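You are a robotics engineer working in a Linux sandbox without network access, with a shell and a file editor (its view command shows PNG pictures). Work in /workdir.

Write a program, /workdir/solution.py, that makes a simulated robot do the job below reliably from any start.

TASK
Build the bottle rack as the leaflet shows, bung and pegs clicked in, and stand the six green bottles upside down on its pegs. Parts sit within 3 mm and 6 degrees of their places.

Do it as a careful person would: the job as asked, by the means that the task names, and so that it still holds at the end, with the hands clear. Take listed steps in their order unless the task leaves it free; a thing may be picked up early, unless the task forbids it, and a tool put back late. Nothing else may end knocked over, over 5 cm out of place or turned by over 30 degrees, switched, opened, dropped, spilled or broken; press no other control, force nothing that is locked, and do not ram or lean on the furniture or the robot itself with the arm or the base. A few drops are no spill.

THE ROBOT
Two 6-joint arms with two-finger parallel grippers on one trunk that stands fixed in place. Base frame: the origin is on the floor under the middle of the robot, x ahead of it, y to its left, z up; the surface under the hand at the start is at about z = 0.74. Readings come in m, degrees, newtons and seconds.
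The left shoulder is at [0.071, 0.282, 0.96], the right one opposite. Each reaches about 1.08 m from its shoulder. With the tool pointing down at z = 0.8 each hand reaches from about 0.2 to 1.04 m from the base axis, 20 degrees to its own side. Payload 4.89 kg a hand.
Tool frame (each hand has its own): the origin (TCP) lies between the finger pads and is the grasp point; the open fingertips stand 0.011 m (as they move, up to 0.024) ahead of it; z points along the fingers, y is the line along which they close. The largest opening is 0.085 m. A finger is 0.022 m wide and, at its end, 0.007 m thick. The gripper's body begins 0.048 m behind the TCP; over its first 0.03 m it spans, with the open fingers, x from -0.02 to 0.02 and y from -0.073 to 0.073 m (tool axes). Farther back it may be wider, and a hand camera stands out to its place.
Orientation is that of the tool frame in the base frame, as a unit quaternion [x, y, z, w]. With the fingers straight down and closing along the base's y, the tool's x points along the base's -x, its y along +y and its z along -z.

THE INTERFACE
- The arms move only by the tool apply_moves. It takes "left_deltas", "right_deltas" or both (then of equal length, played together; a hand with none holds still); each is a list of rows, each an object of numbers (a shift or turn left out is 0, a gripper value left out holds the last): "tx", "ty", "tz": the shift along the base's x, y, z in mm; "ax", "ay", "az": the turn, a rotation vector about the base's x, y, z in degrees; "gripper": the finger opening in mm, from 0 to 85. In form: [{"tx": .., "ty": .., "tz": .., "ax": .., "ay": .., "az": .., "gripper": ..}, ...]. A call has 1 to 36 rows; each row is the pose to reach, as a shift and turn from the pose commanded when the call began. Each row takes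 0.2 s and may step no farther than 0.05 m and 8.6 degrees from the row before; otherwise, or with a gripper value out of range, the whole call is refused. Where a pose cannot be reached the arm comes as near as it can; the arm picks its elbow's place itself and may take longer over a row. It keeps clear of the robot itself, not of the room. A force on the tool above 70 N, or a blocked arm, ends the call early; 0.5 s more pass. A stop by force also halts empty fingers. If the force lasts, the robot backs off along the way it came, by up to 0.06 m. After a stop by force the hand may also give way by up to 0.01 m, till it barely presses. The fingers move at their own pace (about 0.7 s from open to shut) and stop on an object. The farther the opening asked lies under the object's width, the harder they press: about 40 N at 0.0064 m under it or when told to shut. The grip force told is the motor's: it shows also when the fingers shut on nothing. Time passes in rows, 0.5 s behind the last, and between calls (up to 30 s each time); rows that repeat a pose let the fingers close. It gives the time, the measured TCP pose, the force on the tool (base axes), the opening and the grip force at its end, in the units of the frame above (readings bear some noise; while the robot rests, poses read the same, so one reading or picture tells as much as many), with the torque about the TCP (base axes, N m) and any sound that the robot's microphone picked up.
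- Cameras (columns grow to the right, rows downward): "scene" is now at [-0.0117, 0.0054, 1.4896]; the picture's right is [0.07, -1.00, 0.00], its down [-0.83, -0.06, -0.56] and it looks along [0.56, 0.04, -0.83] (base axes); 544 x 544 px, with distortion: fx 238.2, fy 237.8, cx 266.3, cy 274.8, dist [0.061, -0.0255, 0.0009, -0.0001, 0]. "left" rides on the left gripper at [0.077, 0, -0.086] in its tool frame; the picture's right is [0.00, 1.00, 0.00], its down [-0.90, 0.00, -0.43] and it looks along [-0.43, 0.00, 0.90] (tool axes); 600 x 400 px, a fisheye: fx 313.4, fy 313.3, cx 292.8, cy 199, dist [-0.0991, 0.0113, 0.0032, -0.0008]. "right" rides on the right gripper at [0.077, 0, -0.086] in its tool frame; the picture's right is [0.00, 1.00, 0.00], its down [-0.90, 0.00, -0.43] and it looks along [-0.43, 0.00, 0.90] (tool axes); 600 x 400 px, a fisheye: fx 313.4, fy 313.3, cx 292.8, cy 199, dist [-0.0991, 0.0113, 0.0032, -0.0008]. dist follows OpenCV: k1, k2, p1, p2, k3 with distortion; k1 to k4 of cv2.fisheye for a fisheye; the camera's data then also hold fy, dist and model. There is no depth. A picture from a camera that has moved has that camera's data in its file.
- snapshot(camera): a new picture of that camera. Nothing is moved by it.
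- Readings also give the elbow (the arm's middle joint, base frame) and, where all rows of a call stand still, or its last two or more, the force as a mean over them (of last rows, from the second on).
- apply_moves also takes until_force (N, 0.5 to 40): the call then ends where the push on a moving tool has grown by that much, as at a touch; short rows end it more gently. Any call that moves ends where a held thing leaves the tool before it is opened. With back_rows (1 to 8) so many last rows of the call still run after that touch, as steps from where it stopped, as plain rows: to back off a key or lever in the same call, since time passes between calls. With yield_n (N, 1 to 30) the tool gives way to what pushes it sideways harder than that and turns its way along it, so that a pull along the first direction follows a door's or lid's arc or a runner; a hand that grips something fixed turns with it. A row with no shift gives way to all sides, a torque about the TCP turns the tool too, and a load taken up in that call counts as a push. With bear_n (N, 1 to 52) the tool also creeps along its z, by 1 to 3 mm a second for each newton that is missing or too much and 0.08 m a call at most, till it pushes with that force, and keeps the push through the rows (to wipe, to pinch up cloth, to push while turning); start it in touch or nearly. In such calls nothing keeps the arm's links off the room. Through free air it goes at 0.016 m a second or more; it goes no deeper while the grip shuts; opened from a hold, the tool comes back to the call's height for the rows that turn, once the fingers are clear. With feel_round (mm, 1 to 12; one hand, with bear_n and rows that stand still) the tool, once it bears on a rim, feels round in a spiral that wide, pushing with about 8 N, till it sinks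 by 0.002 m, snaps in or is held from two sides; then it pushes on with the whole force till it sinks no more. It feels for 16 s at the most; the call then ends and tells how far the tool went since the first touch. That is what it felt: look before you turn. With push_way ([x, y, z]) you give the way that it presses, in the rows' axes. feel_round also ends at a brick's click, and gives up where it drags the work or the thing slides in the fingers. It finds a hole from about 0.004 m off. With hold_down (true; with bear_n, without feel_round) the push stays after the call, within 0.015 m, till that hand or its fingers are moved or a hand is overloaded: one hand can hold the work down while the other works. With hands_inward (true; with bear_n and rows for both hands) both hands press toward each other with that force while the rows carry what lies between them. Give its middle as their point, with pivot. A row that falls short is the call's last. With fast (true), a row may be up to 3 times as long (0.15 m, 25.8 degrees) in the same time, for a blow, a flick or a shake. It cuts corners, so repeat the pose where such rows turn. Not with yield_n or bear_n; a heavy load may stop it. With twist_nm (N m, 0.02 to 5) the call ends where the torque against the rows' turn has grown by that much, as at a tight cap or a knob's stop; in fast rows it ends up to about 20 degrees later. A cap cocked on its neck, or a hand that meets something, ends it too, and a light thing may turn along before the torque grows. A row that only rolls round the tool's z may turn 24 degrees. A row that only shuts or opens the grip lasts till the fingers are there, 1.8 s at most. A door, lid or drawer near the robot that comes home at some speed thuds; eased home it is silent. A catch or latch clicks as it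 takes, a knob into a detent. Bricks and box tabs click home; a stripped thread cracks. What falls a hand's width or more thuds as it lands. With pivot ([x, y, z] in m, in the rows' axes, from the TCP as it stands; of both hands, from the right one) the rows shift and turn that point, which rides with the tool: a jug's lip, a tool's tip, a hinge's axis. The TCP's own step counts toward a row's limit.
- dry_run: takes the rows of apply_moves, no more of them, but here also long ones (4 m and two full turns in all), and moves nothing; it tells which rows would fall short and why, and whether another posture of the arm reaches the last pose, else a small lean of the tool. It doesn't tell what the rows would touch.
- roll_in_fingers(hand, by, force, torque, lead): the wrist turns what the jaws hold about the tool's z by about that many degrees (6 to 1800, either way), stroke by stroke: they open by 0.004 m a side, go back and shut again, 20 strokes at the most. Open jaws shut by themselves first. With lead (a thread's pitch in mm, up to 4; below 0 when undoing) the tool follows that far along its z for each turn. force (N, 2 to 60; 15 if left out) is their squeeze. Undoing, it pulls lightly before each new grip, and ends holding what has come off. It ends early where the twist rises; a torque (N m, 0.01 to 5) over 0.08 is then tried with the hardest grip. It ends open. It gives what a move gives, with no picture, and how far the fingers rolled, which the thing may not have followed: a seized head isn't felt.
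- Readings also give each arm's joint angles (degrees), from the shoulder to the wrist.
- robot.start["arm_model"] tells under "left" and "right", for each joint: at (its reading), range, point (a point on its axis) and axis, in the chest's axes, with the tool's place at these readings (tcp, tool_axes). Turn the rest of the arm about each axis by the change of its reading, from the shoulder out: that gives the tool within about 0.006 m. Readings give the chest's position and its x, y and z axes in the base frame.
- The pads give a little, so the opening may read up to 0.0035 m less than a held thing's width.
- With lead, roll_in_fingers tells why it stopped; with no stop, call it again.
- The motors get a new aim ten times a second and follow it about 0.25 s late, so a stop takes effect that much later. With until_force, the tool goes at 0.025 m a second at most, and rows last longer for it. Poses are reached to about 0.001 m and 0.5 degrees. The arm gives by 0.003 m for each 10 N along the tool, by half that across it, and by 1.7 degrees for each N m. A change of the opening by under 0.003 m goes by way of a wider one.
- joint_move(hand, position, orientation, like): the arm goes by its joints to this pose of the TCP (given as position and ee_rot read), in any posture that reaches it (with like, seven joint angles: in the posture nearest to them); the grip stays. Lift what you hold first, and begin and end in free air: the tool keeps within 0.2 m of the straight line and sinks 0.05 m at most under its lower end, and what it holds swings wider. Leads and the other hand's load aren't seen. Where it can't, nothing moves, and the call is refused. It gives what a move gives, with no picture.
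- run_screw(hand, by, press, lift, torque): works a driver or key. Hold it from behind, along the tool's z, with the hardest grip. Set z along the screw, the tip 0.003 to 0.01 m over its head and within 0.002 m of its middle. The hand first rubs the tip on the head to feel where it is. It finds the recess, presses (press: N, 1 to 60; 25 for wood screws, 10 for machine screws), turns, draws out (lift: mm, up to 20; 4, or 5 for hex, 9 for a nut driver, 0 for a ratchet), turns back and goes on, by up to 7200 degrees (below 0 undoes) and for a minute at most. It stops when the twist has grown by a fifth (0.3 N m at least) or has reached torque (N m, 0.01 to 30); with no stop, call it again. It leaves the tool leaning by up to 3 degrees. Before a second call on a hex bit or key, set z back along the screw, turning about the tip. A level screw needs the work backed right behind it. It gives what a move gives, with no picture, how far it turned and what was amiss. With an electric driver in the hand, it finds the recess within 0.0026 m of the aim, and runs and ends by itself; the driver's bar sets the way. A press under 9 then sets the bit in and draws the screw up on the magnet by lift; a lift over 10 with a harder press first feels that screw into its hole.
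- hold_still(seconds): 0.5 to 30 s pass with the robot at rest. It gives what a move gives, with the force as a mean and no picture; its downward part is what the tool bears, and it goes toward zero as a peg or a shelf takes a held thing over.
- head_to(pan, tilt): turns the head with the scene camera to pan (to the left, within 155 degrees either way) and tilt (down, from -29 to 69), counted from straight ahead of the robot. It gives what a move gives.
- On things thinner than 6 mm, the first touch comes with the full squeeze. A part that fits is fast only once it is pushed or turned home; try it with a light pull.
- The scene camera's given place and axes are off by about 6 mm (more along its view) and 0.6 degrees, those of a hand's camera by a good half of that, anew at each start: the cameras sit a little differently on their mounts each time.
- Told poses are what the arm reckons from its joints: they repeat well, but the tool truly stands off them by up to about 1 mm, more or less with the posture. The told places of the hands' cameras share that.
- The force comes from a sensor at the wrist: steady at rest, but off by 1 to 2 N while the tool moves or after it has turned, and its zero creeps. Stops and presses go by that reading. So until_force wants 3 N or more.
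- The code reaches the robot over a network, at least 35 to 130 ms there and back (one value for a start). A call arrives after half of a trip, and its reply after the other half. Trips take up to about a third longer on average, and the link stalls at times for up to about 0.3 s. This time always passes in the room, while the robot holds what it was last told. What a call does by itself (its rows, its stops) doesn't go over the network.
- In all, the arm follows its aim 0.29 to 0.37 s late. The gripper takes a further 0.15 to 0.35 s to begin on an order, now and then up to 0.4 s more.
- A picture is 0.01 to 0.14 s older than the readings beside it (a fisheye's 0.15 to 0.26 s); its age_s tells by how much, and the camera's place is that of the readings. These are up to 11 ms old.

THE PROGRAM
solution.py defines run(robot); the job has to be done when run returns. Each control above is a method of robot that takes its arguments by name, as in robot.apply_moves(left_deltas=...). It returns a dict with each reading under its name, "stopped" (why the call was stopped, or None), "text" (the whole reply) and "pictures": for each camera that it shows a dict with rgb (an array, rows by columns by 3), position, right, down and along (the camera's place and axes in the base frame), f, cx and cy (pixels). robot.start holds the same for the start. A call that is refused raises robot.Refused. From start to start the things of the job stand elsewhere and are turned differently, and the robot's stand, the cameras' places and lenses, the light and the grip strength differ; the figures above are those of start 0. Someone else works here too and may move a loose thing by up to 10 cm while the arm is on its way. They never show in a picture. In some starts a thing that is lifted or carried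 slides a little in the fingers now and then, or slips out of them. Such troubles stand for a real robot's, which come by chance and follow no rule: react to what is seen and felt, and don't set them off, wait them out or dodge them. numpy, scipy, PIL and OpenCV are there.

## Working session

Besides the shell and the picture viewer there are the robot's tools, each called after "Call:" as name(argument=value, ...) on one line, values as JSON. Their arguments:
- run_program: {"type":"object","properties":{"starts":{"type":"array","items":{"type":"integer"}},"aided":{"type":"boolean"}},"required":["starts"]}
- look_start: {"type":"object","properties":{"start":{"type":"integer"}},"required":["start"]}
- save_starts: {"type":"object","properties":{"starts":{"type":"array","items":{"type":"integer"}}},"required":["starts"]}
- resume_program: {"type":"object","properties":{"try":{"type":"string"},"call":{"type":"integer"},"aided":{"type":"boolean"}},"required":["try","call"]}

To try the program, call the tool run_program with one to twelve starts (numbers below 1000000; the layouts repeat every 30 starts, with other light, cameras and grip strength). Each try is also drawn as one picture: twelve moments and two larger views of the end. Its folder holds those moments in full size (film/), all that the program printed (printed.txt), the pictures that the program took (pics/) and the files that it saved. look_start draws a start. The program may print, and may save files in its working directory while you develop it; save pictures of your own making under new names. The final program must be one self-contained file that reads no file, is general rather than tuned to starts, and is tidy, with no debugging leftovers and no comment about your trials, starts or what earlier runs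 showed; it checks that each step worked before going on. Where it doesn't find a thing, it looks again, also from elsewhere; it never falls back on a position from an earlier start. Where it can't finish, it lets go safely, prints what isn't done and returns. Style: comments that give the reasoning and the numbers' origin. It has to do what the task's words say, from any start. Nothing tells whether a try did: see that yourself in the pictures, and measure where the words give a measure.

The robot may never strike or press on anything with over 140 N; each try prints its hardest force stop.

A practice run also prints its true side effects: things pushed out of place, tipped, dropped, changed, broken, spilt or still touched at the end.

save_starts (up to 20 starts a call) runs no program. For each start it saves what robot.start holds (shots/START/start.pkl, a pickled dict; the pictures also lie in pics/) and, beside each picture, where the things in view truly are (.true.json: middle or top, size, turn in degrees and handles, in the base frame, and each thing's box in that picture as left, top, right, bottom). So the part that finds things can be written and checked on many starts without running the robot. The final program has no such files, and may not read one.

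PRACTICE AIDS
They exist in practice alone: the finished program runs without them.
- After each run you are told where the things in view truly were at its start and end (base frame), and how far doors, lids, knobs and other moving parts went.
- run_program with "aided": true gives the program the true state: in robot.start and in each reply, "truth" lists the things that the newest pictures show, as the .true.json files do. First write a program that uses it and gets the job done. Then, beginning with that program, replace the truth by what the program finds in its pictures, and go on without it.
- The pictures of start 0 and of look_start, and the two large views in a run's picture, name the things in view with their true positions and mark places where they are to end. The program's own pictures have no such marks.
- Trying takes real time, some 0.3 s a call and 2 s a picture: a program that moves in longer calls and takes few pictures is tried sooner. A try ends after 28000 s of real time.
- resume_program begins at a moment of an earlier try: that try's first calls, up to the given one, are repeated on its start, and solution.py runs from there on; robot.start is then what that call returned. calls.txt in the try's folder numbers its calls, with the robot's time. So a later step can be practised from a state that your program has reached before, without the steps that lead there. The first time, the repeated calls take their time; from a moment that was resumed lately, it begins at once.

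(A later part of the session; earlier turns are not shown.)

```bash
cd /workdir && cat src/a_head.py src/b_things.py
```

```text
"""Build the bottle rack as the leaflet shows and stand six bottles upside down on its pegs.

The leaflet's order is: bung, both rails, the pegs of the rail that lies to the left of the way from
the pan's middle to its drain, the other rail's pegs, and then the bottles, row by row in that order.

The right hand builds. The left hand lifts each bottle by its neck and holds it out level, and the
right hand takes it by its base, which turns it over without a hand having to go low among the others.
Things are found by laying their outlines on the hand cameras' pictures, and are looked at again from
just above before every grasp and every placing.

Lengths are in m and angles in degrees unless said otherwise. Sizes of things were measured in the
pictures; those of the hand come from the robot's description.
"""
import contextlib
import copy
import itertools
from collections import namedtuple

import cv2
import numpy as np
from scipy import ndimage
from scipy.spatial.distance import cdist
from scipy.spatial.transform import Rotation

UP = np.array([0.0, 0.0, 1.0])
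TABLE_Z = 0.74
FLOOR = 0.004                         # thickness of the floors of the pan and the trays
REACH = (0.25, -0.72, 1.15, 0.72)     # x0, y0, x1, y1 of what the hands can reach
CAMERA_AT = np.array([0.077, 0.0, -0.086])
CAMERA_ALONG = np.array([-0.43, 0.0, 0.903])

# Places in the pan, whose x runs from its middle to its drain, and on a rail, whose x runs along it.
DRAIN_AT = np.array([0.046, 0.0, 0.009])
BUNG_SEAT = np.array([0.046, 0.0, 0.005])
RAIL_SEATS = ((0.0, 0.052, FLOOR), (0.0, -0.052, FLOOR))
STUDS = (0.0, -0.092, 0.092)
PEG_SEAT_Z = 0.014
BOTTLE_SEAT_Z = 0.013                 # a bottle's mouth rests on the foot of its peg


class Setback(Exception):
    """A step went wrong in a way that looking again and retrying may cure."""


# Geometry


def unit(v):
    return np.asarray(v, float) / np.linalg.norm(v)


def about(axis, degrees):
    return Rotation.from_euler(axis, degrees, degrees=True).as_matrix()


def angle_between(axes, other_axes):
    return np.degrees(Rotation.from_matrix(axes @ other_axes.T).magnitude())


def heading_of(v):
    return float(np.degrees(np.arctan2(v[1], v[0])))


def wrap(degrees, period=360.0):
    return (degrees + period / 2) % period - period / 2


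def apart(a, b):
    """Distance seen from above."""
    return float(np.hypot(a[0] - b[0], a[1] - b[1]))


def square(centre, reach):
    return np.r_[centre[:2] - reach, centre[:2] + reach]


def axes_along(way):
    """Axes whose z points this way and whose y is level."""
    return about("ZY", [heading_of(way), np.degrees(np.arccos(np.clip(way[2], -1, 1)))])


def pose_at(position, yaw, slant=0.0, swing=0.0):
    """A tool pose as six numbers. From fingers straight down, the tool is slanted about its
    closing line toward the heading yaw (the camera trails behind), then swung sideways."""
    return np.r_[position, yaw, slant, swing].astype(float)


def axes_of(pose):
    return about("ZXY", [pose[3], pose[5], -pose[4]]) * [-1.0, 1.0, -1.0]


def pose_of(position, axes):
    yaw, slant = np.arctan2(-axes[0, 1], axes[1, 1]), np.arctan2(-axes[2, 0], -axes[2, 2])
    return pose_at(position, *np.degrees([yaw, slant, np.arcsin(np.clip(axes[2, 1], -1, 1))]))


def shifted(pose, by):
    return pose + np.r_[by, 0, 0, 0]


def clearance(spheres, others, slack=0.0):
    """Least distance between two sets of spheres, given as rows (x, y, z, radius),
    if the others may stand off sideways by the slack."""
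    beside = np.maximum(cdist(spheres[:, :2], others[:, :2]) - slack, 0)
    return float((np.hypot(beside, spheres[:, 2:3] - others[:, 2]) - spheres[:, 3:] - others[:, 3]).min(initial=1))


# The things


def turned_piece(profile, x=0.0):
    """Points on a convex solid of revolution, from (radius, height) pairs in mm."""
    angles = np.linspace(0, 2 * np.pi, 24, endpoint=False)
    return np.array([(x + r * np.cos(a) / 1000, r * np.sin(a) / 1000, z / 1000) for r, z in profile for a in angles])


def plate(length, width, z, corner=0.0):
    """Points round a level rectangle with rounded corners."""
    return np.vstack([turned_piece([(corner * 1000, 0)]) + (x * (length / 2 - corner), y * (width / 2 - corner), z)
                      for x in (1, -1) for y in (1, -1)])


class Kind:
    """A kind of thing: the cue that sets it off in a picture, the match that a true one exceeds, its
    outline as convex pieces above the middle of its foot, spheres (x, y, z, radius) that cover it, and
    the faces that show instead of that outline when its y points up, it is upside down, or its y points down."""

    def __init__(self, name, cue, least_match, pieces, spheres, faces=()):
        self.name, self.cue, self.least_match, self.faces = name, cue, least_match, faces
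        self.pieces, self.points, self.spheres = pieces, np.vstack([*pieces, *faces]), np.reshape(spheres, (-1, 4))
        self.radius, self.height = self.points[:, 1].max(), self.points[:, 2].max()


PAN = Kind("pan", "light", 0.7, [plate(0.2965, 0.200, 0.0175, 0.016)],
           [(0.146 * x, 0.098 * y, 0.014, 0.004) for run in np.linspace(-1, 1, 35)
            for x, y in ((run, 1), (run, -1), (1, run), (-1, run))]
           + [(x, y, z, 0.004) for x, y, z in turned_piece([(8, 5)], DRAIN_AT[0])[::2]])      # the drain's collar
DRAIN = Kind("drain", "dark", 0.4, [turned_piece([(6.8, 0)])], [])
RAIL = Kind("rail", "plain", 0.5,
            [plate(0.2633, 0.0451, 0.0132)] + [turned_piece([(4.2, 15.5), (4.2, 21)], x) for x in STUDS],
            [(x, y, 0.007, 0.007) for x in np.linspace(-0.125, 0.125, 29) for y in (-0.017, 0, 0.017)]
            + [(x, 0, 0.018, 0.005) for x in STUDS],
            [plate(0.2633, 0.0128, 0.0225)[:, [0, 2, 1]] + UP * 0.007, plate(0.2633, 0.0451, 0.0005),
             plate(0.2633, 0.0128, -0.0225)[:, [0, 2, 1]] + UP * 0.007])
BUNG = Kind("bung", "dark", 0.5,
            [turned_piece([(5, 0), (6.5, 2), (6.5, 7)]), turned_piece([(11, 6.5), (10.8, 9.5)]),
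             turned_piece([(6, 10), (6, 23.2)])],
            [(0, 0, 0.0105, 0.011), (0, 0, 0.018, 0.007)])
PEG = Kind("peg", "red", 0.45,
           [turned_piece([(14.6, 0.3), (14.7, 11.6)]), turned_piece([(7.1, 11), (7.1, 66), (3, 79.2)])],
           [(0, 0, 0.010, 0.016)] + [(0, 0, z, 0.008) for z in (0.03, 0.04, 0.05, 0.06, 0.072)])
BOTTLE = Kind("bottle", "green", 0.45,
              [turned_piece([(24.5, 1), (26.6, 3), (26.8, 86), (24.8, 96), (20, 106), (13, 118)]),
               turned_piece([(12.7, 118), (12.4, 149.5)])],
              [(0, 0, z, 0.029) for z in (0.025, 0.045, 0.07, 0.09)] + [(0, 0, z, 0.016) for z in (0.12, 0.138)]
              + [(x, y, 0.012, 0.015) for x in (0.011, -0.011) for y in (0.011, -0.011)])
# An A3 sheet that leans back by 22 degrees on a tent-shaped stand.
LEAFLET = Kind("leaflet", "light", 0.65, [(plate(0.297, 0.42, 0) + (0.1485, 0, 0)) @ about("y", 68)],
               [(0.11 + side * (0.088 - 0.4 * z), y, z, 0.024) for side in (1, -1)
                for y in np.linspace(-0.19, 0.19, 13) for z in np.linspace(0.01, 0.26, 9)])
PADS = Kind("open finger pads", "edge", 0.7,
            [np.vstack([plate(0.022, 0.0375, side * y, 0.004)[:, [0, 2, 1]] for y in (0.0425, 0.0493)])
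             + UP * (0.011 - 0.0375 / 2) for side in (1, -1)], [])
ROUND = (BUNG, PEG, BOTTLE)


class Thing:
    """Where a thing is believed to be: the middle of its foot, and its axes."""

    def __init__(self, kind, foot, axes=np.eye(3)):
        self.kind, self.foot, self.axes = kind, np.array(foot, float), axes
        self.match = self.seen = 0.0
        self.lost = False           # it has left the fingers and has not been seen since
        self.tumbled = False        # it may lie in any way, which takes a close look to tell

    def at(self, local):
        return self.foot + np.asarray(local) @ self.axes.T

    def along(self, height):
        return self.at(UP * height)

    @property
    def middle(self):
        return self.along(self.kind.height / 2)

    @property
    def yaw(self):
        return heading_of(self.axes[:, 0])

    @property
    def tilt(self):
        return float(np.degrees(np.arccos(np.clip(self.axes[2, 2], -1, 1))))

    @property
    def lowest(self):
        return self.at(self.kind.points)[:, 2].min()

    @property
    def convincing(self):
        return self.match > self.kind.least_match

    @property
    def certain(self):
        return self.match > self.kind.least_match + 0.15

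    def pieces(self):
        pieces, faces = self.kind.pieces, self.kind.faces
        if faces and self.tilt > 50:
            pieces = [faces[1]] if self.tilt > 130 else [faces[0 if self.axes[2, 1] > 0 else 2]] + pieces[1:]
        return [self.at(piece) for piece in pieces]

    def spheres(self):
        return np.c_[self.at(self.kind.spheres[:, :3]), self.kind.spheres[:, 3]]

    def carried(self, origin, axes):
        """The thing as seen from outside the frame (origin, axes) in which it is given."""
        return Thing(self.kind, origin + axes @ self.foot, axes @ self.axes)

    def relative_to(self, origin, axes):
        return self.carried(-axes.T @ origin, axes.T)

    def turned(self, turn, pivot):
        return self.carried(pivot - turn @ pivot, turn)

    def put_on(self, point):
        """The thing as it is turned now, with its middle over the point and resting at its height."""
        return Thing(self.kind, self.foot + point - np.r_[self.middle[:2], self.lowest], self.axes)

    def become(self, other):
        self.foot, self.axes, self.lost = other.foot, other.axes, False


def spheres_of(things):
    return np.vstack([np.empty((0, 4))] + [thing.spheres() for thing in things])


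def fingertip(gap):
    """How far the fingertips stand ahead of the TCP: they swing on 57 mm links,
    from 24 mm when shut to 11 mm when fully open."""
    return 0.024 - 0.057 + np.sqrt(0.057 ** 2 - (gap / 2 - 0.005) ** 2)


def hand_pieces(gap):
    """What a hand's camera sees of it, as convex pieces in the tool frame: fingers, links and palm."""
    tip, half = fingertip(gap), gap / 2
    outlines = [(0.0115, [(half, tip), (half + 0.008, tip), (half + 0.014, tip - 0.018),
                          (half + 0.014, tip - 0.04), (half, tip - 0.04)]),
                (0.019, [(half + 0.001, tip - 0.038), (half + 0.034, tip - 0.038), (0.075, -0.07),
                         (0.075, -0.085), (0.006, -0.085)]),
                (0.021, [(0, -0.055), (0.03, -0.055), (0.03, -0.085), (0, -0.085)])]
    return [np.array([(x, side * y, z) for y, z in outline for x in (depth, -depth)])
            for depth, outline in outlines for side in (1, -1)]


def hand_spheres(gap):
    """Spheres that cover a hand, in the tool frame: camera, body, and then the fingers with their links."""
    tip, half = fingertip(gap), gap / 2
    spheres = [(0.082, 0, -0.100, 0.020), (0.055, 0, -0.115, 0.014), (-0.042, 0, -0.104, 0.026),
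               (0, 0, -0.075, 0.028), (0, 0, -0.115, 0.040), (0, 0, -0.160, 0.042), (0, 0, -0.200, 0.042)]
    for side in (1, -1):
        spheres += [(x, side * (half + 0.004), tip - 0.004, 0.004) for x in (0.0075, 0, -0.0075)]
        spheres += [(x, side * (half + 0.005), tip - back, 0.007) for x in (0.005, -0.005) for back in (0.016, 0.029)]
        spheres += [(0, side * (half + 0.017), tip - 0.052, 0.017),
                    (0, side * (half / 2 + 0.037), -0.054, 0.017), (0, side * 0.055, -0.078, 0.018)]
    return np.array(spheres)
```

```bash
cd /workdir && cat src/c_vision.py
```

```text
# Seeing


def ramp(values, low, high):
    return np.clip((values - low) / (high - low), 0, 1)


def sample(image, pixels):
    """Bilinear lookup at a rows-by-columns array of pixel places; zero outside the picture."""
    return cv2.remap(image, pixels.astype(np.float32), None, cv2.INTER_LINEAR)


class View:
    """One picture of a hand's camera, with its place and the cue maps derived from it."""

    def __init__(self, picture, tcp, tool_axes, gap):
        self.tool = tcp, tool_axes
        self.origin = np.array(picture["position"])
        self.axes = np.array([picture[name] for name in ("right", "down", "along")]).T
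        self.told = tool_axes.T @ (self.origin - tcp), tool_axes.T @ self.axes
        self.focal = np.array([picture["f"], picture["fy"]])
        self.centre = np.array([picture["cx"], picture["cy"]])
        self.distortion = np.r_[np.array(picture["dist"])[::-1], 1.0]
        self.hand = [tcp + piece @ tool_axes.T for piece in hand_pieces(gap)]
        # Ratios of colours do not change with exposure; the 12 keeps the grain out of black.
        self.image = cv2.GaussianBlur(np.float32(picture["rgb"]), (0, 0), 0.7) + 12
        red, green, blue = np.log(self.image).transpose(2, 0, 1)
        # Warm or cool light leaves this measure alone: glass has 0.45, pegs -0.45, all else within 0.1 of zero.
        greenness = green - (red + blue) / 2
        # This one it shifts, so the table's blue is told halfway between the brightest parts and the bluest.
        blueness = blue - red
        divide = (np.median(blueness[green >= np.percentile(green, 90)]) + np.percentile(blueness, 92)) / 2
        # Counting blueness as brightness sets the black bung off from the table as well as from a tray.
        # From close by, the bung and its shadow span up to 80 pixels.
        darkness = cv2.morphologyEx(blue + blueness, cv2.MORPH_BLACKHAT, np.ones((81, 81), np.uint8))
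        self.cues = {"red": ramp(-greenness, 0.12, 0.35),
                     "green": ramp(np.minimum(greenness, green - blue), 0.1, 0.25),
                     "blue": np.float32(blueness > divide),
                     "dark": ramp(darkness, 0.5, 1.0) * ramp(np.maximum(red, green) - blue, 0.5, 0.3)}

    def calibrate(self, pads):
        """Place the camera so that the pads, which seem to stand as given in the tool frame, stand true."""
        (tcp, tool_axes), (origin, axes) = self.tool, self.told
        self.origin = tcp + tool_axes @ pads.axes.T @ (origin - pads.foot)
        self.axes = tool_axes @ pads.axes.T @ axes

    def project(self, points):
        local = (points - self.origin) @ self.axes
        radius = np.hypot(local[..., 0], local[..., 1]) + 1e-9
        angle = np.minimum(np.arctan2(radius, local[..., 2]), 1.5)
        scale = angle * np.polyval(self.distortion, angle ** 2) / radius
        return self.centre + self.focal * local[..., :2] * scale[..., None]

    def faces(self, thing):
        return unit(thing.middle - self.origin) @ self.axes[:, 2] > 0.4

    def rim(self, piece):
        """Points on a convex piece's outline, some four pixels apart, and their outward normals."""
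        rays = piece - self.origin
        ahead = unit(rays.mean(0))
        across = unit(np.cross(self.axes[:, 1], ahead))
        flat = rays @ np.c_[across, np.cross(ahead, across)] / np.maximum(rays @ ahead, 1e-3)[:, None]
        corners = piece[cv2.convexHull(np.float32(flat), returnPoints=False)[:, 0]]
        sides = np.roll(corners, -1, 0) - corners
        normals = np.cross(sides, corners - self.origin)
        sizes = np.linalg.norm(normals, axis=1) + 1e-12
        ends = np.r_[0, np.cumsum(self.focal[0] * sizes / ((corners + sides / 2 - self.origin) ** 2).sum(1))]
        count = int(np.clip(ends[-1] / 4, 16, 400))
        place = np.interp((np.arange(count) + 0.5) * ends[-1] / count, ends, np.arange(len(ends)))
        side = place.astype(int)
        return corners[side] + (place - side)[:, None] * sides[side], (normals / sizes[:, None])[side]

    def cover(self, pieces):
        mask = np.zeros(self.image.shape[:2], np.float32)
        for piece in pieces:
            cv2.fillPoly(mask, [np.int32(self.project(self.rim(piece)[0]) * 16)], 1.0, shift=4)
        return mask

    def silhouette(self, things):
        return self.cover([piece for thing in things if self.faces(thing) for piece in thing.pieces()])

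    def clear(self, things):
        """Where the picture shows something other than the lens's border, the hand and these things."""
        lens = np.zeros(self.image.shape[:2], np.float32)
        cv2.circle(lens, tuple(int(c) for c in self.centre), int(0.98 * self.focal[0]), 1.0, -1)
        free = lens * (1 - self.cover(self.hand)) * (1 - self.silhouette(things))
        return cv2.erode(free, np.ones((5, 5), np.uint8), borderValue=0)

    def clear_for(self, thing, others):
        """Where nothing hides the thing or, being of its kind, blends with it."""
        def in_the_way(other):
            if other.kind not in ROUND:
                return other.foot[2] > thing.foot[2] + 0.008
            nearer = np.linalg.norm(other.middle - self.origin) < np.linalg.norm(thing.middle - self.origin)
            return nearer or other.kind is thing.kind or thing.kind not in ROUND
        return self.clear(filter(in_the_way, others))

    def colour_in(self, thing, clear):
        """How many of the thing's pixels show its colour, and how many are in sight."""
        inside = self.silhouette([thing]) * clear
        return np.array([(inside * self.cues[thing.kind.cue]).sum(), inside.sum()])

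    def lacks(self, thing, others):
        """Whether a bung, peg or bottle is plainly not where it is believed to be."""
        clear = self.clear_for(thing, others)
        coloured, in_sight = self.colour_in(thing, clear)
        return sample(clear, self.project(thing.spheres()[None, :, :3])).mean() > 0.5 and coloured < 0.35 * in_sight

    def edges(self, thing, clear, reach):
        """For each visible point of the thing's outline: its place, its normal, a pixel's size there, how
        much the picture looks like that outline at each pixel step along the normal, whether it is a
        telltale, and its share of the whole outline."""
        rims = [self.rim(piece) for piece in thing.pieces()]
        points, normals = (np.vstack(part) for part in zip(*rims))
        # Any two parallel edges look like a rail; only its studs tell or, if they are hidden, its ends.
        studs, ends = np.arange(len(points)) >= len(rims[0][0]), np.abs(normals @ thing.axes[:, 0]) > 0.3
        telltale = (studs if studs.any() else ends) & (thing.kind is RAIL)
        pixel = np.linalg.norm(points - self.origin, axis=1) / self.focal[0]
        steps = np.arange(-reach - 8, reach + 9)
        pixels = self.project(points[:, None] + steps[:, None] * (normals * pixel[:, None])[:, None])
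        cue, colour = thing.kind.cue, sample(self.image, pixels)
        rise = np.gradient(colour, axis=1) / (colour.mean((1, 2), keepdims=True) + 1)
        # The divisors are the relative change per pixel that counts as half an edge; grain makes 0.01.
        if cue == "dark":
            contrast = np.maximum(rise[..., 2], 0) / 0.14
        elif cue == "light":
            contrast = np.maximum(-rise[..., 0], 0) / 0.07
        else:
            contrast = np.abs(rise).max(2) / 0.05
        response = contrast ** 2 / (1 + contrast ** 2)
        # Thinning puts a strong edge, which saturates over several pixels, at its steepest place.
        steepest = ndimage.maximum_filter1d(contrast, 3, axis=1)
        response *= (contrast / (steepest + 1e-6)) ** 3
        if cue == "plain":
            # A rail's top is featureless, so an edge that lies beyond another belongs to its shadow.
            passed = np.maximum.accumulate(response * (contrast >= steepest), axis=1)
            response[~studs, 2:] *= 1 - passed[~studs, :-2]
        elif cue in ("red", "green"):
            # Glass mirrors its surroundings where the view grazes it, so other edges count too, but less.
            fading = ramp(-np.gradient(sample(self.cues[cue], pixels), axis=1), 0.05, 0.4)
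            response = np.maximum(fading, response * (0.6 if cue == "green" else 0.35))
        free = sample(clear, pixels)
        outer = np.ones(len(points), bool)
        if thing.kind in ROUND:
            outer = sample(self.silhouette([thing]), pixels)[:, steps == 2].ravel() < 0.5
        shown = outer & (free[:, steps == 0].ravel() > 0.5)
        parts = points, normals, pixel, (response * free)[:, 8:-8], telltale, outer / max(outer.sum(), 1)
        return [part[shown] for part in parts]


def fit(guess, views, spread, others=(), blur=4.0, pivot=None, frame=np.eye(3)):
    """Move a thing's model until its outline lies on the pictures' edges. The spread says how far
    the guess may be off: mm along and degrees about the frame's axes. Edges attract from about blur
    pixels at first, and from one pixel in the end. The result tells how many whole outlines were in
    sight (seen), and how well edges and colour agree with them (match, 0 to 1)."""
    pivot = guess.middle if pivot is None else pivot
    scale = np.r_[np.array(spread[:3]) / 1000, np.radians(spread[3:])]
    views = [view for view in views if view.faces(guess)]
    clears = [view.clear_for(guess, others) for view in views]
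    change, thing = np.zeros(7), Thing(guess.kind, guess.foot, guess.axes)
    if not views:
        return thing
    for width in np.geomspace(blur, 1.0, 4).tolist() + [1.0]:
        reach = int(2.5 * width + 2)
        steps = np.arange(-reach, reach + 1)
        found = [view.edges(thing, clear, reach) for view, clear in zip(views, clears)]
        points, normals, pixel, response, telltale, share = (np.concatenate(part) for part in zip(*found))
        # The seventh unknown lets the outline swell by half a pixel or so, as glare and blur make it do.
        slope = np.c_[np.c_[normals @ frame, np.cross(points - pivot, normals) @ frame] * scale / pixel[:, None],
                      np.full(len(points), 0.5)]
        offset = slope[:, :6] @ change[:6]
        for _ in range(5):
            pull = response * np.exp(-0.5 * ((steps - (slope @ change - offset)[:, None]) / width) ** 2)
            total = pull.sum(1) + 1e-9
            # Each point is good to half a pixel, but eight neighbours err alike and count as one.
            weight = total / (total + 0.5) / (8 * 0.5 ** 2 * width)
            change = np.linalg.solve(np.eye(7) + slope.T * weight @ slope,
                                     slope.T @ (weight * (pull @ steps / total + offset)))
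        turn = Rotation.from_rotvec(frame @ (change[3:6] * scale[3:])).as_matrix()
        thing = guess.carried(pivot + frame @ (change[:3] * scale[:3]) - turn @ pivot, turn)
    on_edge = ramp(pull.max(1), 0.1, 0.4)
    thing.seen, thing.match = float(share.sum()), float(on_edge[~telltale].sum() / max((~telltale).sum(), 8))
    if telltale.any():
        thing.match *= min(1.0, 0.3 + float(on_edge[telltale].mean()))
    if guess.kind.cue in views[0].cues:
        coloured, in_sight = sum(view.colour_in(thing, clear) for view, clear in zip(views, clears))
        thing.match *= float(coloured / (in_sight + 1))
    return thing


def best_fit(guesses, *arguments, **options):
    """The best of several fits; the first guess is the likeliest, so the others must do clearly better."""
    fits = [fit(guess, *arguments, **options) for guess in guesses]
    return max(fits, key=lambda thing: thing.match + 0.03 * (thing is fits[0]))


def refit(thing, view, others):
    """Measure anew where a thing stands on what it rests on; it is found from about 10 mm off."""
    turn = 0 if thing.kind in ROUND and not 20 < thing.tilt < 160 else 6 if thing.kind in ROUND else 1
    guesses = [Thing(thing.kind, thing.foot + about("z", thing.yaw) @ (x, y, 0), thing.axes)
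               for x, y in [(0, 0)] + [(x, y) for x in (0.004, -0.004) for y in (0.004, -0.004)]]
    return best_fit(guesses, [view], (3, 3, 0, 0, 0, turn), others, blur=2.5 if thing.kind is RAIL else 5)


def seeming_pads(views):
    """Where one hand's open pads seem to be in the tool frame. The camera sits some 4 mm off its told
    place, while the pads' true place is known, so this is the camera's calibration."""
    views = [copy.copy(view) for view in views]
    for view in views:
        (view.origin, view.axes), view.hand = view.told, hand_pieces(0.085)[2:]
    guesses = [Thing(PADS, (0, y, z)) for y in (0, -0.004, 0.004) for z in (0, -0.006, 0.006)]
    return best_fit(guesses, views, (4, 4, 4, 0.2, 0.2, 0.2), blur=6)


def rest(thing, views, others):
    """Put a thing on the table or on a tray's or the pan's floor, by the colour round it, or on a rail that it
    stands over. Parallax tells a height to 2 % of the distance; what is higher than that rests on something else."""
    reach = thing.kind.radius + 0.007
    ring = np.array([thing.middle + about("z", yaw) @ (reach, 0, 0) for yaw in range(0, 360, 15)])
    if thing.kind is RAIL:
        ring = thing.at([(x, y, 0) for x in np.linspace(-0.12, 0.12, 12) for y in (reach, -reach)])
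    ring[:, 2] = TABLE_Z
    votes, voters = poll(views, "blue", ring[None], [thing] + [other for other in others if other.kind in ROUND])
    floor = TABLE_Z + FLOOR * (votes.sum() < 0.4 * voters.sum())
    for rail in others:
        over = all(abs((thing.middle - rail.foot) @ rail.axes)[:2] < (0.13, 0.022))
        if over and rail.kind is RAIL and rail.tilt < 1 and (thing.kind is BUNG or thing.tilt < 1):
            floor = rail.foot[2] + PEG_SEAT_Z
    if thing.lowest - floor < 0.02 * min(np.linalg.norm(view.origin - thing.middle) for view in views):
        thing.foot = thing.foot + UP * (floor - thing.lowest)
    return thing


def grid(area, step, height):
    """Points over the area (x0, y0, x1, y1) at a height above the table."""
    x, y = np.meshgrid(np.arange(area[0], area[2], step), np.arange(area[1], area[3], step), indexing="ij")
    return np.float32(np.dstack([x, y, np.full_like(x, TABLE_Z + height)]))


def poll(views, cue, points, hiding):
    """In how many pictures each point shows the cue, and in how many it is in sight."""
    votes, voters = 0, 0
    for view in views:
        clear, pixels = view.clear(hiding), view.project(points.reshape(-1, *points.shape[-2:]))
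        votes, voters = votes + sample(view.cues[cue] * clear, pixels), voters + sample(clear, pixels)
    return votes.reshape(points.shape[:-1]), voters.reshape(points.shape[:-1])


def vote(*question):
    """The share of the pictures, counted as two at least, in which each point shows the cue."""
    votes, voters = poll(*question)
    return votes / (np.maximum(voters, 2) + 0.2)


def overlaps(thing, others, share=0.0):
    """Whether more than this share of a thing lies within others that it could be mistaken for."""
    rivals = spheres_of(other for other in others if other.kind is thing.kind or {other.kind, thing.kind} <= set(ROUND))
    depth = 0.008 if thing.kind in ROUND else 0.003
    return np.mean([clearance(sphere[None], rivals) < -depth for sphere in thing.spheres()]) > share


def peaks(score, size, least, most):
    """The most highest cells of a map that exceed the least score and all others in a square of this size."""
    cells = np.argwhere((score == ndimage.maximum_filter(score, size)) & (score > least))
    return sorted(map(tuple, cells), key=lambda cell: -score[cell])[:most]


def flat_guesses(kind, views, area, others, roll=0):
    """The likeliest places of a flat thing that lies with this roll. The pictures' edges are laid on a map
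    of the table, as unit complex numbers at twice their angle so that contrast does not matter, and the
    thing's outline is slid over that map at each yaw."""
    model = Thing(kind, np.zeros(3), about("x", roll))
    model = model.put_on(np.zeros(3)) if roll else model
    step, edge_height = 0.0025, model.pieces()[0][:, 2].min()
    points = grid(area, step, edge_height + FLOOR * (kind is RAIL))
    edges, voters = 0, 0
    for view in views:
        pixels = view.project(points)
        clear = sample(view.clear([other for other in others if other.kind in ROUND]), pixels)
        clear = cv2.erode(clear, np.ones((7, 7), np.uint8))
        logs = cv2.GaussianBlur(sample(np.log(view.image), pixels), (0, 0), 0.8)
        doubled = ((np.gradient(logs, axis=0) + 1j * np.gradient(logs, axis=1)) ** 2).mean(2)
        edges, voters = edges + clear * doubled / (np.abs(doubled) + 0.04 ** 2), voters + clear
    edges = edges / np.maximum(voters, 1.5)
    half = int(np.linalg.norm(kind.points[:, :2], axis=1).max() / step) + 3
    score, best_yaw = np.zeros(edges.shape), np.zeros(edges.shape)
    # The leaflet faces its reader; the others look alike after half a turn.
    for yaw in range(-45, 46, 2) if kind is LEAFLET else range(-90, 90, 2):
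        drawing = np.zeros((2 * half + 1, 2 * half + 1), np.uint8)
        for number, piece in enumerate(model.pieces()):
            hull = cv2.convexHull(np.int32(((piece @ about("z", yaw).T)[:, 1::-1] / step + half) * 16))
            cv2.fillConvexPoly(drawing, hull, 0 if number else 255, cv2.LINE_AA, shift=4)
        drawing = cv2.GaussianBlur(np.float32(drawing), (0, 0), 0.7)
        outline = (np.gradient(drawing, axis=0) + 1j * np.gradient(drawing, axis=1)) ** 2
        outline /= np.abs(outline).sum()
        agreement = sum(cv2.filter2D(np.float32(part(edges)), -1, np.float32(part(outline)),
                                     borderType=cv2.BORDER_CONSTANT) for part in (np.real, np.imag))
        best_yaw[agreement > score] = yaw
        score = np.maximum(score, agreement)
    return [model.carried(points[cell] - UP * edge_height, about("z", best_yaw[cell]))
            for cell in peaks(score, int(kind.radius / step / 2) + 1, 0.1, 6 if kind is PAN else 20)]


def fit_aslant(rail, views, others):
    """Fit a rail that may have come to lie on a rim or on another thing."""
    for rises, blur in (((0.004, 0.012, 0.020), 5), ((0,), 2.5)):
        guesses = [Thing(RAIL, rail.foot + UP * rise, rail.axes) for rise in rises]
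        rail = best_fit(guesses, views, (6, 6, 6, 10, 4, 3), others, blur=blur, frame=rail.axes)
    return rail


def find_flat(kind, views, area, others, count):
    """Up to count pans, rails or leaflets besides the others."""
    spread = {PAN: (5, 5, 0, 0, 0, 2), RAIL: (4, 4, 2, 0, 0, 2), LEAFLET: (10, 20, 0, 0, 1, 3)}[kind]
    level = sorted((fit(guess, views, spread, others, blur=2.5 if kind is RAIL else 4)
                    for guess in flat_guesses(kind, views, area, others)), key=lambda thing: -thing.match)
    found = []

    def free(things, share):
        return [thing for thing in things if not overlaps(thing, others + found, share)]

    while len(found) < count:
        best = next((thing for thing in free(level, 0) if thing.seen > 1), Thing(kind, np.zeros(3)))
        for roll in (0, 180, 90, -90) if kind is RAIL else ():
            if not best.certain:
                # A guess lies at the floor's height, so it cuts into a rail that the true one lies across.
                guesses = free(flat_guesses(kind, views, area, others, roll) if roll else level, 0.6)[:5]
                for thing in free([fit_aslant(guess, views, others) for guess in guesses], 0.15):
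                    # Without its studs in full view, a rail is easily mimicked by the rims of the trays.
                    if thing.seen > 1 and thing.match > best.match + 0.05 and (thing.certain or not roll):
                        best = thing
        if not best.convincing:
            break
        found.append(best)
    return found


def fit_fallen(kind, cloud, views, others):
    """Fit a thing that may lie in any way within a cloud of points. Tried are: upright, along the cloud's
    longest extent, and level along that of its low part, since a few pictures leave a cloud too tall."""
    low = cloud[cloud[:, 2] < cloud[:, 2].min() + kind.radius]
    lies = [(cloud, UP)]
    if kind is BUNG:
        # It is as wide as it is long. It lies on its flange and plug, on its flange and knob, or on its knob.
        lies += [(low, about("ZY", [yaw, tilt])[:, 2]) for yaw in range(0, 360, 45) for tilt in (50, 108)]
        lies += [(cloud, -UP)]
    else:
        for part, weights in ((cloud, 1), (low, (1, 1, 0))):
            longest = np.linalg.svd((part - part.mean(0)) * weights, full_matrices=False)[2][0]
            lies += [(part, longest), (part, -longest)]
    spread = (10, 10, 10, 15, 15, 15)
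    guesses = [Thing(kind, part.mean(0) - way * 0.42 * kind.height, axes_along(way)) for part, way in lies]
    thing = best_fit([fit(guess, views, spread, others, blur=8) for guess in guesses], views, spread, others)
    thing.axes = axes_along(UP if thing.tilt < 8 else thing.axes[:, 2])
    return thing


def find_round(kind, views, area, others, count):
    """Up to count bungs, pegs or bottles besides the others, standing or fallen. Points in space that
    show the thing's colour in all pictures suggest where to try its model."""
    step = kind.radius / 3
    levels = np.array([grid(area, step, z) for z in np.linspace(FLOOR + step, kind.height + 0.01, 7)])
    found = []
    while len(found) < count:
        known, candidates = others + found, []
        # The leaflet is left out with the known things, as its drawings have the real things' colours.
        votes = vote(views, kind.cue, levels, [other for other in known if other.kind not in (PAN, RAIL)])
        column = ndimage.gaussian_filter(votes.mean(0), 1)
        if kind is BUNG:
            # Shadows are dark too, but not so compact.
            column -= ndimage.gaussian_filter(column, 4)
        uprights = {cell: fit(Thing(kind, np.r_[levels[0][cell][:2], TABLE_Z + FLOOR / 2]), views, (8, 8, 5, 0, 0, 0),
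                              known) for cell in peaks(column, 9, 0.06, 10)}
        for (i, j), thing in sorted(uprights.items(), key=lambda item: -item[1].match):
            labels = ndimage.label(votes > 0.75 * votes[:, i, j].max())[0]
            near = np.linalg.norm(levels[..., :2] - levels[0, i, j, :2], axis=3) < kind.height
            cloud = levels[near & (labels == labels[:, i, j].max())]
            if thing.match < kind.least_match + 0.3 and len(cloud) > 3:
                fallen = fit_fallen(kind, cloud, views, known)
                thing = fallen if fallen.match > thing.match + 0.08 else thing
            if thing.convincing and thing.seen > 1 and not overlaps(thing, known):
                candidates.append(thing)
                if thing.certain:
                    break
        if not candidates:
            break
        found.append(max(candidates, key=lambda thing: thing.match))
    return found


def find(kind, views, area, others, count=1):
    found = (find_round if kind in ROUND else find_flat)(kind, views, area, others, count)
    return [thing if kind in (PAN, LEAFLET) else rest(thing, views, others) for thing in found]


def drain_of(pan):
    return Thing(DRAIN, pan.at(DRAIN_AT))
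```

```bash
cd /workdir && cat src/e_arm.py
```

```text
# Moving

# What a hand holds: the thing, where it sits in the tool frame, and the opening that it keeps.
Load = namedtuple("Load", "thing held gap")


class Arm:
    """One arm: its kinematics, its camera, and moves given as poses in the base frame."""

    def __init__(self, robot, name):
        self.robot, self.name = robot, name
        self.side = 1 if name == "left" else -1
        model = robot.start["arm_model"][name]
        point, lateral = np.array(model["point"]), np.array(model["axis"][1])
        self.base = point[0] + robot.start["chest position"]
        self.upper, self.fore = (np.linalg.norm(np.cross(point[b] - point[a], lateral)) for a, b in ((1, 3), (3, 4)))
        self.wrist_link = abs((point[6] - point[5]) @ model["axis"][5])
        self.wrist_offset = abs((point[6] - point[0]) @ lateral)
        self.tool_length = (model["tcp"] - point[5]) @ np.array(model["tool_axes"][2])
        self.pads = Thing(PADS, np.zeros(3))
        self.load = None
        self.makeshift = False      # the load is held in a way that only serves to set it down
        self.clicked = False
        self.blocked = []           # poses that could not be got to, as for a tray's rim or the robot's own body
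        self.way_back = []          # from the latest such stop to where that move began
        self.read(robot.start)
        self.commanded = self.position, self.axes
        self.pose = pose_of(self.position, self.axes)

    def read(self, reply):
        self.position = np.array(reply[self.name + "_position"])
        self.axes = Rotation.from_quat(reply[self.name + "_ee_rot"]).as_matrix()
        self.gap = reply[self.name + "_finger_gap"]
        self.clicked |= "snap" in str(reply.get("heard"))
        if self.load:
            self.load.thing.become(self.load.held.carried(self.position, self.axes))

    def grip(self, thing, width):
        """Shut the fingers on a thing. They centre it, and their pads give by up to 3.5 mm. The bung measures
        12 to 26 mm however it is caught, and is small enough to be set down unseen in a better place."""
        self.fingers(0)
        if not width - 0.004 < self.gap < width + 0.003:
            if not (thing.kind is BUNG and 0.011 < self.gap < 0.027):
                raise Setback("the %s hand missed a %s" % (self.name, thing.kind.name))
            self.makeshift = True
        self.load = Load(thing, thing.relative_to(self.position, self.axes), self.gap)
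        self.load.held.foot[1] = 0

    def measure_load(self, view, others):
        """See how a load that hangs from the hand has slid or swung in the fingers."""
        thing, frame = self.load.thing, about("z", self.pose[3])
        if thing.kind is BUNG:
            return      # black between black fingers, it shows too little of its outline
        guesses = [Thing(thing.kind, thing.foot - UP * slide, thing.axes).turned(
            frame @ about("y", swing) @ frame.T, self.position) for slide in (0, 0.006) for swing in (0, -5, 5)]
        spread = {RAIL: (1, 0.3, 2, 0, 0.7, 0.1), PEG: (0.7, 0.3, 3, 0.3, 1, 0),
                  BOTTLE: (1.5, 0.4, 4, 0.7, 2, 0.3)}[thing.kind]
        seen = best_fit(guesses, [view], spread, others, blur=6, pivot=self.position, frame=frame)
        # The fingers vouch for it, so less of a match will do: its like may stand right behind it.
        if seen.match > thing.kind.least_match / 2:
            self.load = self.load._replace(held=seen.relative_to(self.position, self.axes))
            thing.become(seen)

    def has_lost_load(self, reported=False):
        if not self.load or not (reported or self.gap < self.load.gap / 2):
            return False
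        self.load.thing.lost, self.load = True, None
        return True

    def besides_load(self, things):
        return [thing for thing in things if not (self.load and thing is self.load.thing)]

    def look(self):
        view = View(self.robot.snapshot(camera=self.name)["pictures"][self.name], self.position, self.axes, self.gap)
        view.calibrate(self.pads)
        return view

    def posture(self, pose):
        """Closed-form inverse kinematics, elbow up: how much reach is left, whether the joints
        allow the pose, and spheres round the wrist and the end of the forearm."""
        axes = axes_of(pose)
        wrist = pose[:3] - self.tool_length * axes[:, 2] - self.base
        radius = max(np.hypot(wrist[0], wrist[1]), self.wrist_offset)
        heading = np.arctan2(wrist[1], wrist[0]) + self.side * np.arcsin(self.wrist_offset / radius)
        ahead = np.array([np.cos(heading), np.sin(heading), 0.0])
        inward = self.side * np.array([ahead[1], -ahead[0], 0.0])
        pitch = np.arctan2(-axes[:, 2] @ ahead, -axes[2, 2])
        link = np.cos(pitch) * ahead - np.sin(pitch) * UP
        roll = np.arctan2(link @ axes[:, 1], -link @ axes[:, 0])
        knee = wrist - self.wrist_link * link
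        span = np.hypot(knee @ ahead, knee[2])
        elbow = np.arccos(np.clip((span ** 2 - self.upper ** 2 - self.fore ** 2)
                                  / (2 * self.upper * self.fore), -1, 1))
        forearm = np.arctan2(knee @ ahead, knee[2]) + np.arctan2(
            self.upper * np.sin(elbow), self.fore + self.upper * np.cos(elbow))
        # The joints' ranges less a margin; a tool square to the arm's plane is a singularity.
        allowed = (np.degrees(elbow) < 155 and -55 < np.degrees(forearm - pitch) < 262
                   and abs(axes[:, 2] @ inward) < 0.97 and abs(np.degrees(roll)) < 165 and radius > 0.22)
        end = knee - self.wrist_offset * inward
        back = -np.sin(forearm) * ahead - np.cos(forearm) * UP
        centres = [wrist, knee, knee - 0.02 * link, (knee + end) / 2, end, end + 0.08 * back, end + 0.16 * back]
        spheres = np.c_[self.base + np.array(centres), np.full(len(centres), 0.048)]
        return self.upper + self.fore - span, allowed, spheres

    def reaches(self, pose):
        spare, allowed, _ = self.posture(pose)
        return allowed and spare >= 0.005

    def spheres(self, pose, gaps, load=None):
        local = np.vstack([hand_spheres(gap) for gap in np.ravel(gaps)] + ([load.held.spheres()] if load else []))
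        return np.vstack([np.c_[pose[:3] + local[:, :3] @ axes_of(pose).T, local[:, 3]], self.posture(pose)[2]])

    def choose(self, options, gaps, rise, things):
        """Of (cost, pose) options, the best that can be come down to by the rise without touching the things at
        any of the gaps, or None. A quarter turn away from a relaxed wrist costs 1, and so does each 5 mm of
        room less than 25 mm; for the fingers, whose place is known better, each 1 mm less than 5 mm.
        Being like a pose that was blocked costs more than all of that."""
        obstacles, best = spheres_of(self.besides_load(things)), (np.inf, None)
        for cost, pose in sorted(options, key=lambda option: option[0]):
            heading = heading_of(pose[:3] - self.base)
            pose = pose_at(pose[:3], heading + wrap(pose[3] - heading), *pose[4:])
            cost += abs(pose[3] - heading / 2) / 90
            cost += 12 * sum(apart(pose, other) < 0.03 and abs(pose[3] - other[3]) < 35 for other in self.blocked)
            if cost < best[0] and self.reaches(pose) and self.reaches(shifted(pose, UP * rise)):
                body = self.spheres(pose, gaps)
                bulk = body[body[:, 3] > 0.01]
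                # All but the fingers must stay above the trays' rims, which are lower than the pan's.
                room = min(clearance(bulk, obstacles), (bulk[:, 2] - bulk[:, 3]).min() - TABLE_Z - PAN.height)
                least = min(room, clearance(body, obstacles))
                cost += max(0, 0.025 - room) / 0.005 + max(0, 0.005 - least) / 0.001
                if least > 0.001 and cost < best[0]:
                    best = cost, pose
        return best[1]

    @staticmethod
    def line(start, end, step=0.045):
        """Poses from start to end, in steps that one row may take (0.05 m and 8.6 degrees)."""
        probes = [axes_of(pose) for pose in np.linspace(start, end, 7)]
        arc = 6 * max(angle_between(a, b) for a, b in zip(probes, probes[1:]))
        rows = int(max(1, np.ceil(np.linalg.norm(end[:3] - start[:3]) / step), np.ceil(arc / 8.0)))
        return list(np.linspace(start, end, rows + 1)[1:])

    def play(self, poses, gap=None, settle=0, **options):
        """Run through poses and stand still for settle rows. Returns True if a touch that was asked for ended it."""
        start, poses = self.pose, list(poses) + [poses[-1]] * settle
        if angle_between(axes_of(poses[0]), self.commanded[1]) > 8.5:
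            poses.insert(0, self.pose)
        for first in range(0, len(poses), 36):
            part, rows = poses[first:first + 36], []
            for pose in part:
                turn = Rotation.from_matrix(axes_of(pose) @ self.commanded[1].T).as_rotvec(degrees=True)
                values = np.r_[(pose[:3] - self.commanded[0]) * 1000, turn]
                rows.append(dict(zip(("tx", "ty", "tz", "ax", "ay", "az"), values.tolist())))
            if gap is not None and first == 0:
                rows[0]["gripper"] = float(np.clip(gap * 1000, 0, 85))
            reply = self.robot.apply_moves(**{self.name + "_deltas": rows}, **options)
            self.read(reply)
            stopped, short = reply["stopped"] or "", "out of reach" in reply["text"]
            if stopped or short or "bear_n" in options:
                # Rows count from the commanded pose, which the robot resets in these cases.
                self.pose = min([self.pose] + part, key=lambda pose: angle_between(axes_of(pose), self.axes))
                self.take_measured_pose()
            else:
                self.pose, self.commanded = part[-1], (part[-1][:3], axes_of(part[-1]))
            if self.has_lost_load("left the tool" in stopped):
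                raise Setback("the %s hand's load slipped out" % self.name)
            if "as was asked" in stopped:
                return True
            if stopped or (short and np.linalg.norm(self.position - part[-1][:3]) > 0.01):
                reached = np.linalg.norm(np.array(poses)[:, :3] - self.position, axis=1).argmin()
                self.blocked.append(poses[-1])
                self.way_back = poses[:reached][::-1] + [start]
                raise Setback(stopped or "the %s arm fell short" % self.name)
        return False

    def back_off(self):
        way_back, self.way_back = self.way_back, []
        if way_back:
            self.play(self.line(self.pose, way_back[0]) + way_back[1:])

    def take_measured_pose(self):
        self.pose = np.r_[self.position, self.pose[3:]]
        self.commanded = self.position, self.axes

    def move(self, pose, step=0.035, **options):
        return self.play(self.line(self.pose, pose, step), **options)

    def lift(self, height, **options):
        self.move(shifted(self.pose, UP * height), 0.015, **options)

    def move_exactly(self, pose, **options):
        """Move through free air, and take out what earlier stops have left of an offset."""
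        for _ in range(2):
            self.move(pose, 0.02, settle=2, **options)
            if np.linalg.norm(self.position - pose[:3]) < 0.0006 and angle_between(axes_of(pose), self.axes) < 0.4:
                break
            self.take_measured_pose()

    def lower(self, pose, force):
        """Go gently toward a pose until something resists. Returns by how much the hand stays above it."""
        for _ in range(4):
            height = self.position[2]
            touched = self.move(pose, 0.005, settle=1, until_force=force)
            # A glancing touch ends the call as well, so only a stop without headway counts.
            if not touched or height - self.position[2] < 0.003 or self.position[2] - pose[2] < 0.002:
                break
        return self.position[2] - pose[2]

    def fingers(self, gap):
        self.play([self.pose], gap=gap, settle=1)

    def release(self, gap):
        self.load = None
        self.fingers(gap)
        self.take_measured_pose()

    def within_reach(self, pose):
        """The pose, drawn toward the arm's base if it is too far, or away if the elbow would fold beyond 155 degrees."""
        inward = unit((self.base - pose[:3]) * [1, 1, 0])
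        for _ in range(8):
            spare = self.posture(pose)[0]
            if 0.004 <= spare <= 0.637:
                break
            pose = shifted(pose, (np.clip(spare, 0.005, 0.63) - spare) * inward)
        return pose

    def travel(self, goal, things, gap=None, lowest=0.0):
        """Go up, across and down, at the least height that clears the things well, and come to rest."""
        start, things = self.pose, self.besides_load(things)
        across = [start] + self.line(start, goal, 0.04)
        obstacles, loose = spheres_of(things), spheres_of(thing for thing in things if thing.kind is not LEAFLET)
        # Loose things may have been shifted by up to 0.1 m since they were seen, so a long way allows
        # for that. With a load it allows for less, as what is carried low does not fall far.
        slack = min(0.03 if self.load else 0.1, apart(start, goal) / 2)
        lowest, best = max(lowest, min(start[2], goal[2])), (-np.inf, None)
        for height in np.arange(lowest, max(1.22, lowest + 0.01), 0.015):
            level = [self.within_reach(shifted(pose, UP * max(0, height - pose[2]))) for pose in across]
            body = np.vstack([self.spheres(pose, max(self.gap, gap or 0), self.load) for pose in level])
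            room = min(clearance(body, obstacles), clearance(body, loose, slack),
                       (body[:, 2] - body[:, 3]).min() - TABLE_Z - 0.01)
            if room > best[0] + 0.002:
                best = room, level
            if room > 0.015:
                break
        poses = []
        for a, b in zip([start] + best[1], best[1] + [goal]):
            if not np.allclose(a, b):
                poses += self.line(a, b)
        self.play(poses or [goal], gap=gap, settle=2)
        self.take_measured_pose()
```

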